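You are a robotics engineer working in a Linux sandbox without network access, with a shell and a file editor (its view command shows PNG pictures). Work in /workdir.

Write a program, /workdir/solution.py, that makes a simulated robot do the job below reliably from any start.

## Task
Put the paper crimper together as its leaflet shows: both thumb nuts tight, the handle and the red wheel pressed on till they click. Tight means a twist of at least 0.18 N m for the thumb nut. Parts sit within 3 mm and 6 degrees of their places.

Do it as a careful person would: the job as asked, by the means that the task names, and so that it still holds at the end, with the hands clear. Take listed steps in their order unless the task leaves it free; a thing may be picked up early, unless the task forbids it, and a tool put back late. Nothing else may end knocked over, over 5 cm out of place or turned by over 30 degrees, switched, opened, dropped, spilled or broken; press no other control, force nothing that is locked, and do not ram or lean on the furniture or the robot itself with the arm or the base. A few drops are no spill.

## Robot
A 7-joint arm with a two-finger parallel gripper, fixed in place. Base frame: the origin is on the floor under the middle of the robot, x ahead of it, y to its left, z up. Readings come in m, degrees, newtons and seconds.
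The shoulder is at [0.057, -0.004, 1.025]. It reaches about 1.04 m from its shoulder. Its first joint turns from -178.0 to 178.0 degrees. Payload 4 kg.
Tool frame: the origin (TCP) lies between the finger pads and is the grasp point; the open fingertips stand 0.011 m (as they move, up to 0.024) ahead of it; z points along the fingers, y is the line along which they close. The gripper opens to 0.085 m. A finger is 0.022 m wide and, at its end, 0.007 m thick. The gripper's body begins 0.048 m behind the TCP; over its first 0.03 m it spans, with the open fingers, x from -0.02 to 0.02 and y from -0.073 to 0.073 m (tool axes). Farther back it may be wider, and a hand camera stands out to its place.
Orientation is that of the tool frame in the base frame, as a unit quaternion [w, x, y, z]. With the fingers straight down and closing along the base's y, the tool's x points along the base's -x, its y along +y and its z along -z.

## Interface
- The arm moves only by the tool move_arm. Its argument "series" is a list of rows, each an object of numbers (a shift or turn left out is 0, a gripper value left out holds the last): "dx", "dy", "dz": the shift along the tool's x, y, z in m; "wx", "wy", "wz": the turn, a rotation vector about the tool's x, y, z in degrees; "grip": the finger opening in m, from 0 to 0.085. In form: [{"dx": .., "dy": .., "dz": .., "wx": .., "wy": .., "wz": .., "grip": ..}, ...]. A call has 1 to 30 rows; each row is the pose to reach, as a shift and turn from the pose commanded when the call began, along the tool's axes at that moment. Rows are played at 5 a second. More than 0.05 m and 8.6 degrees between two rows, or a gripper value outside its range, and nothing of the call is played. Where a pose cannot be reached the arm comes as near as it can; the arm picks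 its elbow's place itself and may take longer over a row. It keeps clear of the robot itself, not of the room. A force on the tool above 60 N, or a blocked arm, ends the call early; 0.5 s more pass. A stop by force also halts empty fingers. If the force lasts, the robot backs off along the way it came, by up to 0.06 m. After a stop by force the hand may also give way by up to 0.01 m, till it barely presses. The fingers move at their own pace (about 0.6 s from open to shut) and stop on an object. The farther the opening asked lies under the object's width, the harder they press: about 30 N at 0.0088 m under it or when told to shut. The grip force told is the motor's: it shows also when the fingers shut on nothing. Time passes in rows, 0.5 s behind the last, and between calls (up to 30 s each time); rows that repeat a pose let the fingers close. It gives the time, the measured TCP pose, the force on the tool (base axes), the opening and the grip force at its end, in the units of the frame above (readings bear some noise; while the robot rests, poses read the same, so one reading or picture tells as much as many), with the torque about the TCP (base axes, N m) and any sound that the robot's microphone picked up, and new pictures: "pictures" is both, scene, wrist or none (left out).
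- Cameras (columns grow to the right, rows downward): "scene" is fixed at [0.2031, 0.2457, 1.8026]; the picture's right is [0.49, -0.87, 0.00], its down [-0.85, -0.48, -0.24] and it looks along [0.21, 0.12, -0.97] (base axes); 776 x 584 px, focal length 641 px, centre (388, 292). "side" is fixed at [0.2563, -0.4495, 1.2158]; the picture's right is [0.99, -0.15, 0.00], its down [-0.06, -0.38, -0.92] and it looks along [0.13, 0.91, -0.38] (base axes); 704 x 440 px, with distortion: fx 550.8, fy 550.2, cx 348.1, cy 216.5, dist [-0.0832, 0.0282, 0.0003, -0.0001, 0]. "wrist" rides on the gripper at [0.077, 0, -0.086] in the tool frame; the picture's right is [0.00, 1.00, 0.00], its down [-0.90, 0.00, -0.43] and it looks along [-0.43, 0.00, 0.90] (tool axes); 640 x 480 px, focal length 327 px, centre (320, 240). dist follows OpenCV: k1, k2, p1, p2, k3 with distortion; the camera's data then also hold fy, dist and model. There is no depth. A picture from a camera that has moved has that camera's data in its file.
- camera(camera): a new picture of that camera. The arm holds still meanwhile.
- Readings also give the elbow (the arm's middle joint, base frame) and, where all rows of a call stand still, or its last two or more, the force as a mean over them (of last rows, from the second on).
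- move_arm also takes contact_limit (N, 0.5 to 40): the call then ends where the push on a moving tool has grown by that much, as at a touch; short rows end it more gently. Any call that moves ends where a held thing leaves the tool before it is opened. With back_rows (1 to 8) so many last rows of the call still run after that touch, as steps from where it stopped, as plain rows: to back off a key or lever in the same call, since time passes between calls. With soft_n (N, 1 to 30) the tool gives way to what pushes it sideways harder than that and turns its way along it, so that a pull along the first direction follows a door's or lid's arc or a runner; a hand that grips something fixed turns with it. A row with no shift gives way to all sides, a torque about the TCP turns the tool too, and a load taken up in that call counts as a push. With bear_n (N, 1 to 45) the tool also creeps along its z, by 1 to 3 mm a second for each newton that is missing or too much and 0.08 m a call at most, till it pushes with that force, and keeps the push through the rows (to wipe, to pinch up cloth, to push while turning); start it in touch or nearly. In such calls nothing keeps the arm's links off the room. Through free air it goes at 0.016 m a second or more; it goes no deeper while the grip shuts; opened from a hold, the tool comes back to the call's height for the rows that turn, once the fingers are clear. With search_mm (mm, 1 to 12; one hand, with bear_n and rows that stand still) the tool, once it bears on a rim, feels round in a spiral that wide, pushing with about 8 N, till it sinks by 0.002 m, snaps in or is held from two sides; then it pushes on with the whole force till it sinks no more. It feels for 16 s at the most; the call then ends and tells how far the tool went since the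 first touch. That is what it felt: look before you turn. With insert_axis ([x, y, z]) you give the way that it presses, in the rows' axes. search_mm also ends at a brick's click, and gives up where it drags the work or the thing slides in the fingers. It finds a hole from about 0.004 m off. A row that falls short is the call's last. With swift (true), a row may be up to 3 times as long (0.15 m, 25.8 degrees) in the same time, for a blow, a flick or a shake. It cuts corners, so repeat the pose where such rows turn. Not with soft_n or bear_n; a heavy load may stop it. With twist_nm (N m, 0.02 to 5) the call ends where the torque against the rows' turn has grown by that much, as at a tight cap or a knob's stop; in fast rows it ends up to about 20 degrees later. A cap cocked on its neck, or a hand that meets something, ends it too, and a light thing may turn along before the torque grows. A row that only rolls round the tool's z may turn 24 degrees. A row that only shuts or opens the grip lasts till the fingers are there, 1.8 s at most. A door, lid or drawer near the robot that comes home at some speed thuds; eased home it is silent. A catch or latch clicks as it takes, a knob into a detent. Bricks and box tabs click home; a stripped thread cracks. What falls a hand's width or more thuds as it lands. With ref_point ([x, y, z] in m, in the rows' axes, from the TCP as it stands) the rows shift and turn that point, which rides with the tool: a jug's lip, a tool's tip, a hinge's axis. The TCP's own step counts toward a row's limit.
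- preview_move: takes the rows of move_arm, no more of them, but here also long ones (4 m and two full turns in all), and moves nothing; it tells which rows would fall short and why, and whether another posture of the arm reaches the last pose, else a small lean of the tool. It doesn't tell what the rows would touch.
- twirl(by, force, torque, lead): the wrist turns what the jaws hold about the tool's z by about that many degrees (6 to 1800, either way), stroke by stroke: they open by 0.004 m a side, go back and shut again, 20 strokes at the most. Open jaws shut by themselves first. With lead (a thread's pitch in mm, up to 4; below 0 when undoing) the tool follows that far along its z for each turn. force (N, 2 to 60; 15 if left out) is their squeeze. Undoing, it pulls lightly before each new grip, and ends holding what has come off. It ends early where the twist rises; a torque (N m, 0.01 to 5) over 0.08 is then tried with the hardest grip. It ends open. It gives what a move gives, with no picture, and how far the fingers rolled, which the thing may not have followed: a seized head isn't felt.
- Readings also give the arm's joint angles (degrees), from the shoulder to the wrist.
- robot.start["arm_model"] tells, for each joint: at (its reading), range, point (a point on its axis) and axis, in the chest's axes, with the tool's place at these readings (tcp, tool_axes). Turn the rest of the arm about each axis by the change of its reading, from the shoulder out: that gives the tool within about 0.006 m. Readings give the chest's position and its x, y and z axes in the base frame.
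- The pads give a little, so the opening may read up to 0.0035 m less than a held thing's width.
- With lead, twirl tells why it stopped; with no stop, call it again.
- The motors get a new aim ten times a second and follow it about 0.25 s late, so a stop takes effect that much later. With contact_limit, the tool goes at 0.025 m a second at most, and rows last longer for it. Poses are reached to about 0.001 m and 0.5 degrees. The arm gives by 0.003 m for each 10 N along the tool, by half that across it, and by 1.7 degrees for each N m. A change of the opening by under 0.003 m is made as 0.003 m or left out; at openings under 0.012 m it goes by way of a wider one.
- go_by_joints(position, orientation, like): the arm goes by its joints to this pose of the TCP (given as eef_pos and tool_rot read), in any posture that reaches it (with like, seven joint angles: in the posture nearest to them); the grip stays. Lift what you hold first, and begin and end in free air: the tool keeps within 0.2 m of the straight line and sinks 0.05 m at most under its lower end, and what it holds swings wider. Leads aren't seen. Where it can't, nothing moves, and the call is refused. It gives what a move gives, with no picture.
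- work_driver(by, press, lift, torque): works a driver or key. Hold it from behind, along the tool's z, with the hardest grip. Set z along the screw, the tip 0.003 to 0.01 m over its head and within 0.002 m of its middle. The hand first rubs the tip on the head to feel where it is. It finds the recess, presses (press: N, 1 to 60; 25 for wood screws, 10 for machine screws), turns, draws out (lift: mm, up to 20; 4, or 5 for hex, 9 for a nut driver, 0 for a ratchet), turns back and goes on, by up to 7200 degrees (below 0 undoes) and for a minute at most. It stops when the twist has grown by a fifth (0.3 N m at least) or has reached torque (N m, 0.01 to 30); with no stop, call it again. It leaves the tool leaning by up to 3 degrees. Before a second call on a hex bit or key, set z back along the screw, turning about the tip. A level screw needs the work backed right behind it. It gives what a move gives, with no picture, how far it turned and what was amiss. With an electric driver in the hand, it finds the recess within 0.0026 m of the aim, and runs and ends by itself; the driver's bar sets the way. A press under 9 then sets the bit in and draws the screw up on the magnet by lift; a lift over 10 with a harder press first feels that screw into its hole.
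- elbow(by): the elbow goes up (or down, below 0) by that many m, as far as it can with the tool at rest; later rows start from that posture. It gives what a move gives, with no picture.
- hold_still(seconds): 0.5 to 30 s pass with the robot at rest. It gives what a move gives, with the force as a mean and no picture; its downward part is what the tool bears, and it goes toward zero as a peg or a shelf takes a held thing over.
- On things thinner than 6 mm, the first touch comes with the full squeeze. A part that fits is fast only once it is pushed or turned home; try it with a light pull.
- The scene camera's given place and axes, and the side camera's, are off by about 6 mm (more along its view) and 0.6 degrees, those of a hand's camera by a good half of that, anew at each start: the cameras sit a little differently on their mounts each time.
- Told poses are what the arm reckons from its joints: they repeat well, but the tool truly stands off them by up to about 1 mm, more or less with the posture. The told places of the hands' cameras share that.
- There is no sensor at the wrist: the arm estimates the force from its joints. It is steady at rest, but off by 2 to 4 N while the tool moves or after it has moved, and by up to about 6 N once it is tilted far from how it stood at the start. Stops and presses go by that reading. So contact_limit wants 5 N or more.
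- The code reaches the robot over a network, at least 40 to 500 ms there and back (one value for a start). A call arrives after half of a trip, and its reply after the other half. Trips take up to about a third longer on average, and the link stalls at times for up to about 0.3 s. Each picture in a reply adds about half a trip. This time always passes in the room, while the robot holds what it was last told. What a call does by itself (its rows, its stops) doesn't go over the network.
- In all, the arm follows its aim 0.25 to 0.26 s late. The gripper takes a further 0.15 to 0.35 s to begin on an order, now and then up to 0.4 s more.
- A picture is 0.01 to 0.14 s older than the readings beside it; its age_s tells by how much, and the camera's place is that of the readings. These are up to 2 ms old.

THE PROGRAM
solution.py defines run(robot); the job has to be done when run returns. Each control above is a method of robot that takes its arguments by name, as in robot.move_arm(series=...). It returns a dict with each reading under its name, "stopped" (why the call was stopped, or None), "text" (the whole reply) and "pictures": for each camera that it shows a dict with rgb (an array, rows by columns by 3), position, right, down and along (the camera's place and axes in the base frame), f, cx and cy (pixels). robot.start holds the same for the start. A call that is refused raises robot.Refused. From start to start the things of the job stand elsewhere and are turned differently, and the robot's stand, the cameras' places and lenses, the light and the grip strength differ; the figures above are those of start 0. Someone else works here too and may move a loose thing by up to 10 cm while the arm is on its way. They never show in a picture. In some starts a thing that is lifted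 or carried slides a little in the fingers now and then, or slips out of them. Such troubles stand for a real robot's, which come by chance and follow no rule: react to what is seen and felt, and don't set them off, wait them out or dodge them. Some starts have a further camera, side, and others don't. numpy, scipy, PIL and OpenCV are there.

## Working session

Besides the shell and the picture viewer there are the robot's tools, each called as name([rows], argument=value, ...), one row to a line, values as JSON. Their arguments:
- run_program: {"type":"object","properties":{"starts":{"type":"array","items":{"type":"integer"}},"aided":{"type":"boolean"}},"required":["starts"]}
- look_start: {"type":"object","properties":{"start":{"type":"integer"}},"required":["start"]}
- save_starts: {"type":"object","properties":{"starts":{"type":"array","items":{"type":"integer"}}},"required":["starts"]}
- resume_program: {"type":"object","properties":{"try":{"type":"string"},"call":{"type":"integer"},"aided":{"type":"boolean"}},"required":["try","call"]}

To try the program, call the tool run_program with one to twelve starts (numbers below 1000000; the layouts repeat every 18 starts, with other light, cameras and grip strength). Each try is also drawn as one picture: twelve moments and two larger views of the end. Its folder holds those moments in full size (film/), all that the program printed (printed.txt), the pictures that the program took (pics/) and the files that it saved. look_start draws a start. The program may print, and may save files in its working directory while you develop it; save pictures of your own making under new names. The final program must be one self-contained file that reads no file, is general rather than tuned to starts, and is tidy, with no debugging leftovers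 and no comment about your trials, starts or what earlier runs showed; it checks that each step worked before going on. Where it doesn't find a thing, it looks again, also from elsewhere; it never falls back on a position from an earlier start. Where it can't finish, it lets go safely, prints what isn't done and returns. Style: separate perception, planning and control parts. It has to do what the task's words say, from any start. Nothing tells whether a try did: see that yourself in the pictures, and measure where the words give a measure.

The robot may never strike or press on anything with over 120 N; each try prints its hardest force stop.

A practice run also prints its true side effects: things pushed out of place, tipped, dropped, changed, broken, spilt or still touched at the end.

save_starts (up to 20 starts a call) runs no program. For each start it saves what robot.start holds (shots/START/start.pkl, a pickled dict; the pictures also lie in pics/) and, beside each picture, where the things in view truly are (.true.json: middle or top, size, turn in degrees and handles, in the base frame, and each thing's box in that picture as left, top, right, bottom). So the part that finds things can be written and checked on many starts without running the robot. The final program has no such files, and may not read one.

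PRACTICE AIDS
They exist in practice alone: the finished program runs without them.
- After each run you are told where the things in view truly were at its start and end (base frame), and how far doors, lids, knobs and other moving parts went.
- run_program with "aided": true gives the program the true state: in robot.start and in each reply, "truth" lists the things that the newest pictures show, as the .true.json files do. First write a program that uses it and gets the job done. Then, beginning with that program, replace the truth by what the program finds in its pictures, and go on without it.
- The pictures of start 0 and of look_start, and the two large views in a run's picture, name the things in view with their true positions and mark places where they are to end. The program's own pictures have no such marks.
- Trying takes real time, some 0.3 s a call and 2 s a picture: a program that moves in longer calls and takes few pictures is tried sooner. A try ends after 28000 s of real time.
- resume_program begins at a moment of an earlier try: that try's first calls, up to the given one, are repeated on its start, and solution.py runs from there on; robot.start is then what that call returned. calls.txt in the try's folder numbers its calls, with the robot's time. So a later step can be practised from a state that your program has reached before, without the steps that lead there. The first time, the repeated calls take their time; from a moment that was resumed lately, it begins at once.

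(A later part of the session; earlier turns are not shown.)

View /workdir/v/a.png

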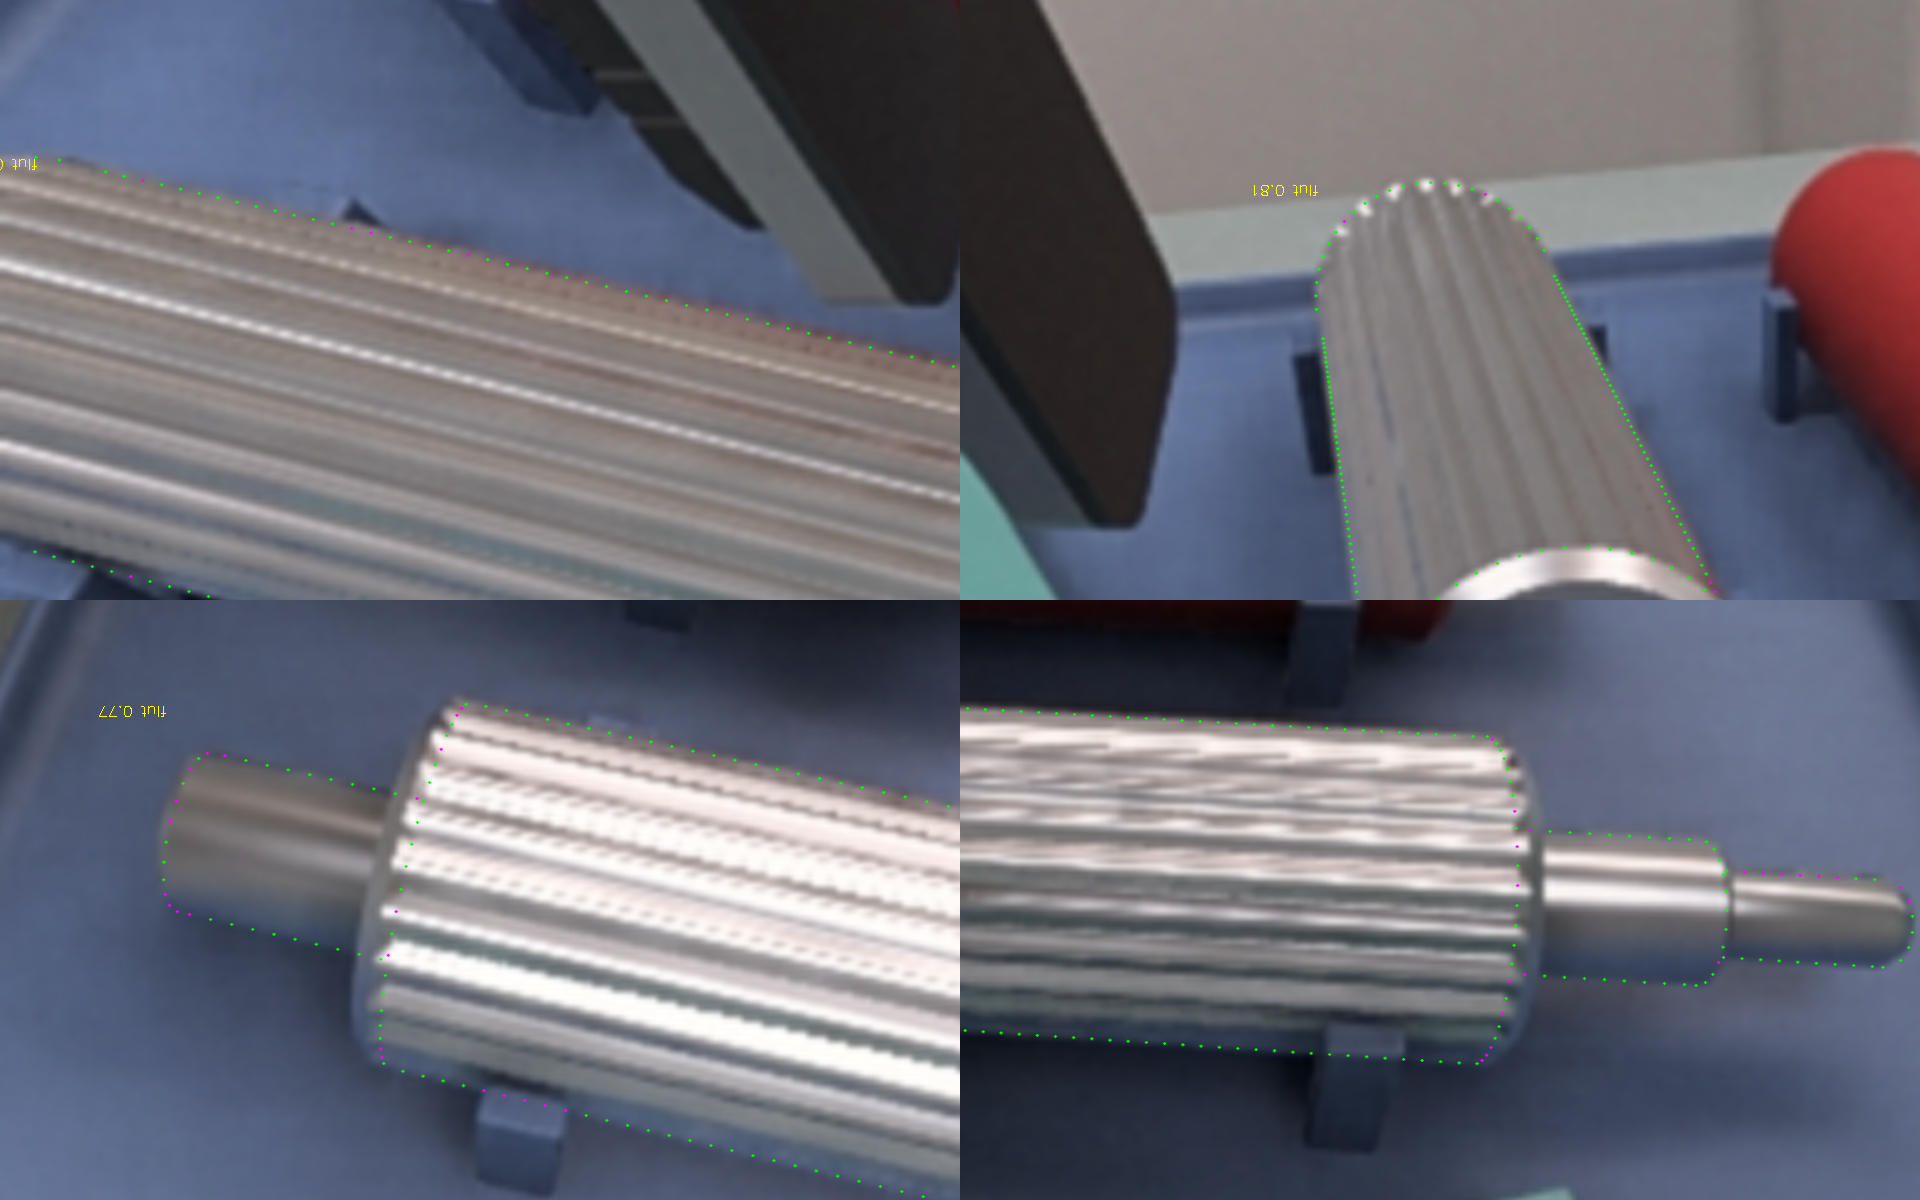

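```bash
cd /workdir && wc -l p/*.py dev/*.py && cat p/1_geometry.py p/2_kit.py
```

```text
  236 p/1_geometry.py
  198 p/2_kit.py
  405 p/3_perception.py
  230 p/4_planning.py
   96 p/5_control.py
  153 p/6_job.py
    9 dev/build.py
   61 dev/wrap.py
 1388 total
"""Assembles the paper crimper as its leaflet shows.

The program has six parts: geometry, the kit (the parts' forms and places), perception (finding things in pictures
and fitting their edges), planning (grasps and paths), control (the arm's moves) and the job that ties them together.
Lengths are in m and angles in degrees, but for the parts' drawings, which are in mm.
"""
import copy
import itertools
from functools import lru_cache

import cv2
import numpy as np
from scipy import ndimage
from scipy.linalg import block_diag
from scipy.spatial.transform import Rotation

# ======================================================================================================================
# Geometry
# ======================================================================================================================

MM = 1e-3
X, Y, Z = np.eye(3)


def unit(v):
    v = np.asarray(v, float)
    return v / np.maximum(np.linalg.norm(v, axis=-1, keepdims=True), 1e-12)


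def turn(axis, degrees):
    return Rotation.from_rotvec(unit(axis) * np.radians(degrees)).as_matrix()


def angle_between(a, b):
    return float(np.degrees(np.arccos(np.clip(unit(a) @ unit(b), -1, 1))))


def angle_about(axis, a, b):
    return float(np.degrees(np.arctan2(np.cross(a, b) @ axis, a @ b)))


def swing(a, b):
    """The least rotation that lays direction a onto direction b."""
    axis = np.cross(a, b)
    return turn(axis if np.linalg.norm(axis) > 1e-9 else np.cross(a, (1, 2, 3.3)), angle_between(a, b))


def ramp(value, low, high):
    return np.clip((value - low) / (high - low), 0, 1)


class Pose:
    """A rigid placement: position p and rotation matrix R."""

    def __init__(self, p=(0, 0, 0), R=None):
        self.p = np.array(p, float)
        self.R = np.eye(3) if R is None else np.array(R, float)

    def __matmul__(self, other):
        if isinstance(other, Pose):
            return Pose(self.p + self.R @ other.p, self.R @ other.R)
        return np.asarray(other, float) @ self.R.T + self.p

    def inv(self):
        return Pose(-self.R.T @ self.p, self.R.T)

    def shifted(self, by):
        return Pose(self.p + by, self.R)

    def nudged(self, step):
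        """Shifted by step[:3] and turned about its own origin by the rotation vector step[3:]."""
        return Pose(self.p + step[:3], Rotation.from_rotvec(step[3:]).as_matrix() @ self.R)

    def offset_from(self, other):
        """The step that nudges the other pose onto this one."""
        return np.r_[self.p - other.p, Rotation.from_matrix(self.R @ other.R.T).as_rotvec()]

    def distance(self, other):
        """How far it is from the other pose, in m and in degrees."""
        step = self.offset_from(other)
        return float(np.linalg.norm(step[:3])), float(np.degrees(np.linalg.norm(step[3:])))

    @property
    def yaw(self):
        return float(np.degrees(np.arctan2(self.R[1, 0], self.R[0, 0])))


def spread(half, spacing):
    count = max(1, int(2 * half / spacing + 0.1))
    return (np.arange(count) + 0.5) / count * 2 * half - half


def ring(a, b, count):
    """Outward directions and tangents round a circle in the plane of a and b."""
    return [(a * np.cos(t) + b * np.sin(t), b * np.cos(t) - a * np.sin(t))
            for t in (np.arange(count) + 0.5) * 2 * np.pi / count]


class Solid:
    """A box, or with an axis a cylinder, that lies along its part's axes. It is drawn in mm."""

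    def __init__(self, x, y, z, axis=None, bevel=0.0, drawn=True):
        span = np.sort(np.array([x, y, z], float), axis=1) * MM
        self.centre, self.half = span.mean(1), (span[:, 1] - span[:, 0]) / 2
        self.axis, self.bevel, self.drawn = axis, bevel * MM, drawn
        self.across = None if axis is None else [(axis + 1) % 3, (axis + 2) % 3]
        if axis is None:
            corners = np.array(list(itertools.product((-1, 1), repeat=3)))
        else:
            corners = np.array([out + end * np.eye(3)[axis] for out, _ in ring(*np.eye(3)[self.across], 24)
                                for end in (-1, 1)])
        self.corners = self.centre + corners * self.half

    def distance(self, points):
        """Signed distances of points from the surface, below zero inside."""
        q = points - self.centre
        if self.axis is None:
            q = np.abs(q) - self.half
        else:
            q = np.stack([np.abs(q[:, self.axis]) - self.half[self.axis],
                          np.linalg.norm(q[:, self.across], axis=1) - self.half[self.across[0]]], 1)

    def hides(self, eye, points):
        """Which of the sight lines from the eye to the points pass through the solid."""
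        o, d = eye - self.centre, points - eye
        d = np.where(np.abs(d) < 1e-12, 1e-12, d)
        half = np.maximum(self.half - 0.3 * MM - 0.45 * self.bevel, 1e-5)
        a, b = (-half - o) / d, (half - o) / d
        enter, leave = np.minimum(a, b).max(1), np.maximum(a, b).min(1)
        if self.axis is not None:
            o, d, radius = o[self.across], d[:, self.across], half[self.across[0]]
            dd, do = (d ** 2).sum(1), d @ o
            root = np.sqrt(np.maximum(do ** 2 - dd * (o @ o - radius ** 2), 0))
            enter, leave = np.maximum(enter, (-do - root) / dd), np.minimum(leave, (-do + root) / dd)
        return (enter < leave) & (enter < 1) & (leave > 0)

    def skin(self, spacing):
        """Points all over the surface."""
        counts = np.ceil(2 * self.half / spacing).astype(int) + 1
        grid = np.stack(np.meshgrid(*[np.linspace(-1, 1, n) for n in counts]), -1).reshape(-1, 3)
        grid = grid[np.abs(grid).max(1) == 1]
        if self.axis is not None:
            flat = grid[:, self.across]
            grid[:, self.across] = unit(flat) * np.abs(flat).max(1, keepdims=True)
        return self.centre + grid * self.half

    def edges(self, spacing):
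        """Rows of: point inside the bevel, tangent, the two faces' normals, bevel radius, side of a cylinder."""
        rows, bevel = [], self.bevel
        for k in range(3) if self.axis is None else [self.axis]:
            along, a, b = np.roll(np.eye(3), -k, axis=0)
            steps = spread(self.half[k] - bevel, spacing)
            if self.axis is None:
                for na, nb in ((a, b), (a, -b), (-a, b), (-a, -b)):
                    core = self.centre + (na + nb) * (self.half - bevel)
                    rows += [np.r_[core + t * along, along, na, nb, bevel, 0] for t in steps]
                continue
            radius = self.half @ a
            rows += [np.r_[self.centre + t * along, along, a, b, radius, side] for t in steps for side in (-1, 1)]
            for out, tangent in ring(a, b, max(12, int(2 * np.pi * radius / spacing))):
                for end in (along, -along):
                    core = self.centre + end * (self.half[k] - bevel) + out * (radius - bevel)
                    rows.append(np.r_[core, tangent, end, out, bevel, 0])
        return np.array(rows)


def rod(axis, span, diameter, at=(0, 0), **options):
    """A cylinder along an axis; at gives its place along the other two axes, in their order."""
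    spans = [(c - diameter / 2, c + diameter / 2) for c in at]
    spans.insert(axis, span)
    return Solid(*spans, axis=axis, **options)


def hole(centre, normal, diameter):
    """The rim of a hole in a face, as edge rows."""
    return [np.r_[(np.array(centre) + out * diameter / 2) * MM, tangent, normal, normal, 0, 0]
            for out, tangent in ring(np.roll(normal, 1), np.roll(normal, 2), 20)]


def line(start, end, normal):
    """A line on a face, as edge rows."""
    start, end = np.array(start) * MM, np.array(end) * MM
    tangent = unit(end - start)
    return [np.r_[(start + end) / 2 + t * tangent, tangent, normal, normal, 0, 0]
            for t in spread(np.linalg.norm(end - start) / 2, 2 * MM)]


class Shape:
    """A thing's form: its solids and the edges that a camera can see on it."""

    def __init__(self, solids, marks=(), spacing=2.0):
        self.solids = solids
        self.corners = np.vstack([solid.corners for solid in solids])
        self.centre = (self.corners.min(0) + self.corners.max(0)) / 2
        self.radius = np.linalg.norm(self.corners - self.centre, axis=1).max()
        rows = [np.array(marks).reshape(-1, 14)]
        for solid in (s for s in solids if s.drawn):
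            edges = solid.edges(spacing * MM)
            a, b = edges[:, 6:9], edges[:, 9:12]
            corner = edges[:, :3] + (a + b) * edges[:, 12:13]
            joined = np.zeros(len(edges), bool)
            for other, probe in itertools.product(solids, (a - b, b - a)):
                if other is not solid:
                    joined |= other.distance(corner + 0.4 * MM * probe) < 0
            rows.append(edges[~joined | (edges[:, 13] != 0)])
        self.edges = np.vstack(rows)

    def outline(self, eye):
        """The edge points that face the eye, their outward directions, and which of them are silhouette."""
        e = self.edges
        core, tangent, a, b, radius, side = e[:, :3], e[:, 3:6], e[:, 6:9], e[:, 9:12], e[:, 12:13], e[:, 13]
        sight = unit(eye - core)
        facing_a, facing_b = (a * sight).sum(1), (b * sight).sum(1)
        out = np.cross(tangent, sight)
        crosswise = np.linalg.norm(out, axis=1) > 0.2
        out = unit(out) * np.where(side != 0, side, np.where((out * (a + b)).sum(1) < 0, -1, 1))[:, None]
        silhouette = (side != 0) | ((facing_a > 0) != (facing_b > 0))
        points = core + radius * np.where(silhouette[:, None], out, unit(a + b))
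        keep = crosswise & (silhouette | (np.minimum(facing_a, facing_b) > 0.15))
        keep[keep] = ~self.hides(eye, points[keep])
        return points[keep], tangent[keep], out[keep], silhouette[keep]

    def hides(self, eye, points):
        hidden = np.zeros(len(points), bool)
        for solid in self.solids:
            hidden |= solid.hides(eye, points)
        return hidden

    def distance(self, points):
        return np.min([solid.distance(points) for solid in self.solids], axis=0)

    @lru_cache(maxsize=None)
    def skin(self, spacing):
        return np.vstack([solid.skin(spacing) for solid in self.solids])


# ======================================================================================================================
# The kit and the hand
# ======================================================================================================================
# The frame's x runs along the rollers toward the wheel, its y away from the red stripe, its z up from the bench.

BENCH = 0.74
TRAY_FLOOR = 4 * MM
TRAY_RIM = 12 * MM
THREAD_PITCH_MM = 1.0
SIDES = (1, -1)
CORNERS = list(itertools.product(SIDES, SIDES))
LEVEL = np.eye(3)


class Grip:
    """A way to hold a part: the line of closing, the point between the pads, the width there, and how far past
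    that point the fingertips may reach, best first. Measures are in mm."""

    def __init__(self, closing, centre, width, bites, cost=0.0):
        self.closing, self.centre, self.width = closing, np.array(centre) * MM, width * MM
        self.bites, self.cost = np.array(bites) * MM, cost


class Kind:
    """A sort of thing. rests are the ways in which it can lie, the usual ones first; flips are the axes about which
    half a turn leaves it the same, and axis is the one that it is round about."""

    def __init__(self, name, colour, shape, rests=(LEVEL,), flips=(), axis=None, grips=()):
        self.name, self.colour, self.shape, self.rests = name, colour, shape, rests
        self.axis, self.grips = axis, grips
        self.flips = [LEVEL] + [turn(flip, 180) for flip in flips]

    def twins(self, step=15):
        """The rotations that leave it the same."""
        rolls = [LEVEL] if self.axis is None else [turn(self.axis, a) for a in range(0, 360, step)]
        return [flip @ roll for flip in self.flips for roll in rolls]

    def turned(self, pose, R):
        """The pose with its middle kept and another rotation."""
        return Pose(pose @ self.shape.centre - R @ self.shape.centre, R)

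    def nearest_twin(self, pose, like):
        """Of the poses that show the thing just as pose does, the one that is turned least from like."""
        twins = []
        for flip in self.flips:
            R = pose.R @ flip
            if self.axis is not None:
                R = swing(like.R @ self.axis, R @ self.axis) @ like.R
            twins.append(self.turned(pose, R))
        return min(twins, key=lambda twin: twin.distance(like)[1])

    def yaws(self, rest, step):
        """The turns about the vertical that differ from each other when it lies that way."""
        if self.axis is not None and abs(Z @ rest @ self.axis) > 0.99:
            return [0.0]
        lying, turned = Pose(R=rest), Pose(R=turn(Z, 180) @ rest)
        return np.arange(0, 180 if self.nearest_twin(turned, lying).distance(lying)[1] < 1 else 360, step)

    def resting(self, rest, yaw, place, floor):
        """Its pose when it lies on a floor with its middle over a place."""
        R = turn(Z, yaw) @ rest
        return Pose(np.r_[place[:2] - (R @ self.shape.centre)[:2], floor - (self.shape.corners @ R[2]).min()], R)


class Thing:
    """One thing of a kind, at a pose in the base frame."""

    def __init__(self, kind, pose, quality=1.0):
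        self.kind, self.pose, self.quality = kind, pose, quality

    @property
    def centre(self):
        return self.pose @ self.kind.shape.centre

    @property
    def foot(self):
        return (self.pose @ self.kind.shape.corners)[:, 2].min()


def frame_shape():
    solids = [Solid((-95, 95), (-74.4, 74.4), (2.2, 11.9), bevel=1.4)]
    solids += [Solid((s * 68, s * 79.8), (-8.5, 8.5), (11.9, 34.4), bevel=1.4) for s in SIDES]
    for s, t in CORNERS:
        solids += [Solid((s * 68, s * 79.8), (t * 8.5, t * 26.6), (11.9, 107), bevel=1.4),
                   rod(2, (11.9, 54), 11.8, (s * 50, t * 47)),
                   rod(2, (54, 65.6), 5.7, (s * 50, t * 47), bevel=1.5),
                   rod(2, (107, 128.8 if s == t else 114.2), 5.6, (s * 74, t * 18), bevel=1.5, drawn=s != t)]
    stripe = [(-30, -73.4, 11.9), (-30, -62.1, 11.9), (30, -62.1, 11.9), (30, -73.4, 11.9)]
    return Shape(solids, [row for a, b in zip(stripe, stripe[1:]) for row in line(a, b, Z)], spacing=3)


def tray_shape(length, width):
    x, y, top = length / 2, width / 2, TRAY_RIM / MM
    solids = [Solid((-x + 1, x - 1), (-y + 1, y - 1), (0, TRAY_FLOOR / MM), drawn=False)]
    for s in SIDES:
        solids += [Solid((s * x, s * (x - 4)), (-y, y), (0, top), bevel=1.5),
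                   Solid((-x, x), (s * y, s * (y - 4)), (0, top), bevel=1.5)]
    return Shape(solids, spacing=8)


def roller_shape(body, extra=()):
    return Shape([body, *[rod(0, (s * 60, s * 84.6), 15.8, bevel=0.5) for s in SIDES], *extra])


UPSIDE_DOWN, ON_SIDE, ON_END = turn(X, 180), turn(X, 90), turn(Y, 90)

FRAME = Kind("frame", "teal", frame_shape())
TRAYS = [Kind("fittings tray", "blue", tray_shape(280, 290), flips=[Z]),
         Kind("roller tray", "blue", tray_shape(250, 270), flips=[Z])]
FLUTED = Kind("fluted roller", "steel",
              roller_shape(rod(0, (-60.5, 60.5), 35.8, bevel=0.3), [rod(0, (84.6, 105.4), 9.4, bevel=1.5)]),
              axis=X, grips=[Grip(Y, (2, 0, 0), 35, (13, 10, 7))])
RUBBER = Kind("rubber roller", "red", roller_shape(rod(0, (-62.6, 62.6), 35.9, bevel=3.6)),
              flips=[Z], axis=X, grips=[Grip(Y, (0, 0, 0), 35, (13, 10, 7))])
TABLE = Kind("feed table", "white",
             Shape([Solid((-43, 43), (-23, 23), (0, 4.7))] + [Solid((s * 43, s * 57), (-23, 23), (0, 17.8)) for s in SIDES],
                   [row for s in SIDES for row in hole((s * 50, 0, 17.8), Z, 6.8) + hole((s * 50, 0, 0), -Z, 6.8)]),
             rests=(LEVEL, UPSIDE_DOWN, ON_SIDE), flips=[Z],
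             grips=[Grip(X, (s * 50, t * 6, 11), 14, (4, 1, -2)) for s, t in CORNERS]
             + [Grip(Y, (s * 45, 0, 9), 46, (6, 3, 0), cost=0.5) for s in SIDES])
BLOCK = Kind("bearing block", "gold",
             Shape([Solid((-6.8, 6.8), (-7.9, 7.9), (0, 20), bevel=0.5)]
                   + [Solid((s * 6.8, s * 9.8), (-12.9, 12.9), (0, 20), bevel=1) for s in SIDES], spacing=1.5),
             rests=(LEVEL, ON_END, ON_SIDE), flips=[X, Y, Z],
             grips=[Grip(X, (0, 0, 10), 19.6, (4, 2, 0)), Grip(Y, (0, 0, 10), 25.8, (6, 4, 2), cost=1),
                    Grip(Z, (0, 0, 10), 20, (5, 3, 1), cost=1)])
BRIDGE = Kind("bridge plate", "teal",
              Shape([Solid((-82.9, 82.9), (-27, 27), (0, 7.9))] + [rod(2, (7.9, 16.5), 6, (s * 28, 0), bevel=1.5) for s in SIDES],
                    [row for s, t in CORNERS
                     for row in hole((s * 74, t * 18, 7.9), Z, 7.3) + hole((s * 74, t * 18, 0), -Z, 7.3)]),
              rests=(LEVEL, UPSIDE_DOWN), flips=[Z], grips=[Grip(Y, (0, 0, 4), 54, (8, 5, 3.3))])
NUT = Kind("thumb nut", "black",
           Shape([rod(2, (4.9, 16), 25.4, bevel=0.3), rod(2, (0, 4.9), 15.4)],
                 hole((0, 0, 16), Z, 6.4) + hole((0, 0, 0), -Z, 6.4), spacing=1.5),
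           rests=(LEVEL, UPSIDE_DOWN, ON_SIDE), axis=Z, grips=[Grip(X, (0, 0, 10.5), 26, (7, 5, 3))])
HANDLE = Kind("carrying handle", "black",
              Shape([Solid((-34.9, 34.9), (-7, 7), (24.2, 35.7), bevel=2.4)]
                    + [Solid((s * 21.1, s * 34.9), (-7, 7), (0, 24.2)) for s in SIDES]),
              rests=(LEVEL, ON_SIDE, UPSIDE_DOWN), flips=[Z],
              grips=[Grip(X, (0, 0, 22), 70, (8, 5, 2, 0)), Grip(Y, (0, 0, 30), 14, (9, 6, 3), cost=0.3)])
WHEEL = Kind("turning wheel", "red", Shape([rod(2, (8.5, 26), 46.3, bevel=3), rod(2, (0, 8.5), 20)], hole((0, 0, 0), -Z, 10)),
             rests=(LEVEL, UPSIDE_DOWN, ON_SIDE), axis=Z, grips=[Grip(X, (0, 0, 17.5), 47, (10, 7, 4))])

KIT = {FLUTED: 1, RUBBER: 1, TABLE: 2, BLOCK: 4, BRIDGE: 1, NUT: 2, HANDLE: 1, WHEEL: 1}
LEAFLET = Shape([Solid((-290, 290), (0, 20), (0, 310), drawn=False)])
LEAFLET_STAND = Pose((0, 0.115, 0), turn(X, -26))


class Seat:
    """A part's place on the frame. It goes in along the way, is guided over the last mm of travel, and is let go
    so many mm short where the fingers have no room to follow it."""

    def __init__(self, name, kind, place, travel, way=-Z, attitude=LEVEL, short=0):
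        self.name, self.kind, self.pose = name, kind, Pose(np.array(place) * MM, attitude)
        self.way, self.travel, self.short = way, travel * MM, short * MM


SEATS = [Seat("fluted roller", FLUTED, (0, 0, 42.3), 73),
         Seat("back feed table", TABLE, (0, 47, 54), 11.6),
         Seat("front feed table", TABLE, (0, -47, 54), 11.6),
         Seat("lower left bearing block", BLOCK, (-73.9, 0, 50.2), 56.8, short=5),
         Seat("lower right bearing block", BLOCK, (73.9, 0, 50.2), 56.8, short=5),
         Seat("rubber roller", RUBBER, (0, 0, 78.2), 37),
         Seat("upper left bearing block", BLOCK, (-73.9, 0, 86.2), 20.8, short=5),
         Seat("upper right bearing block", BLOCK, (73.9, 0, 86.2), 20.8, short=5),
         Seat("bridge plate", BRIDGE, (0, 0, 107), 21.8),
         Seat("left thumb nut", NUT, (-74, -18, 115), 13.8),
         Seat("right thumb nut", NUT, (74, 18, 115), 13.8),
         Seat("carrying handle", HANDLE, (0, 0, 115), 8.5),
         Seat("red wheel", WHEEL, (85, 0, 42.3), 20.4, way=-X, attitude=ON_END)]

FULL_OPENING = 0.085
CAMERA_MOUNT = Pose((0.0772, 0, -0.0861), turn(Y, -25.5) @ turn(Z, 90))


def fingertip(gap):
    """How far the fingertips stand ahead of the TCP at this opening."""
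    return (np.sqrt(57.1 ** 2 - (gap / MM / 2 - 5) ** 2) - 31.9) * MM


@lru_cache(maxsize=None)
def hand_shapes(gap_mm):
    """The pads, the rest of the fingers, and the hand's body with its camera, in the tool frame."""
    half, tip = gap_mm / 2, fingertip(gap_mm * MM) / MM
    pads, links = [], []
    for s in SIDES:
        pads.append(Solid((-11, 11), (s * half, s * (half + 7)), (tip - 38, tip), drawn=False))
        links += [Solid((-8, 8), (s * (half + 7), s * (half + 14)), (tip - 38, tip - 7), drawn=False),
                  Solid((-14, 14), (s * (half + 2), s * (half + 33)), (tip - 58, tip - 35), drawn=False),
                  Solid((-20, 20), (s * (half + 2), s * (half + 16)), (-60, tip - 40), drawn=False)]
    body = [Solid((-20, 20), (-73, 73), (-80, -48), drawn=False), rod(2, (-145, -66), 78, drawn=False),
            rod(2, (-330, -145), 94, drawn=False), Solid((62, 118), (-21, 21), (-130, -78), drawn=False)]
    return Shape(pads), Shape(links), Shape(body)


OPEN_PADS = Shape([Solid((-11.1, 11.1), (s * 43.2, s * 49.9), (-25.8, 12.2)) for s in SIDES], spacing=1.5)
```

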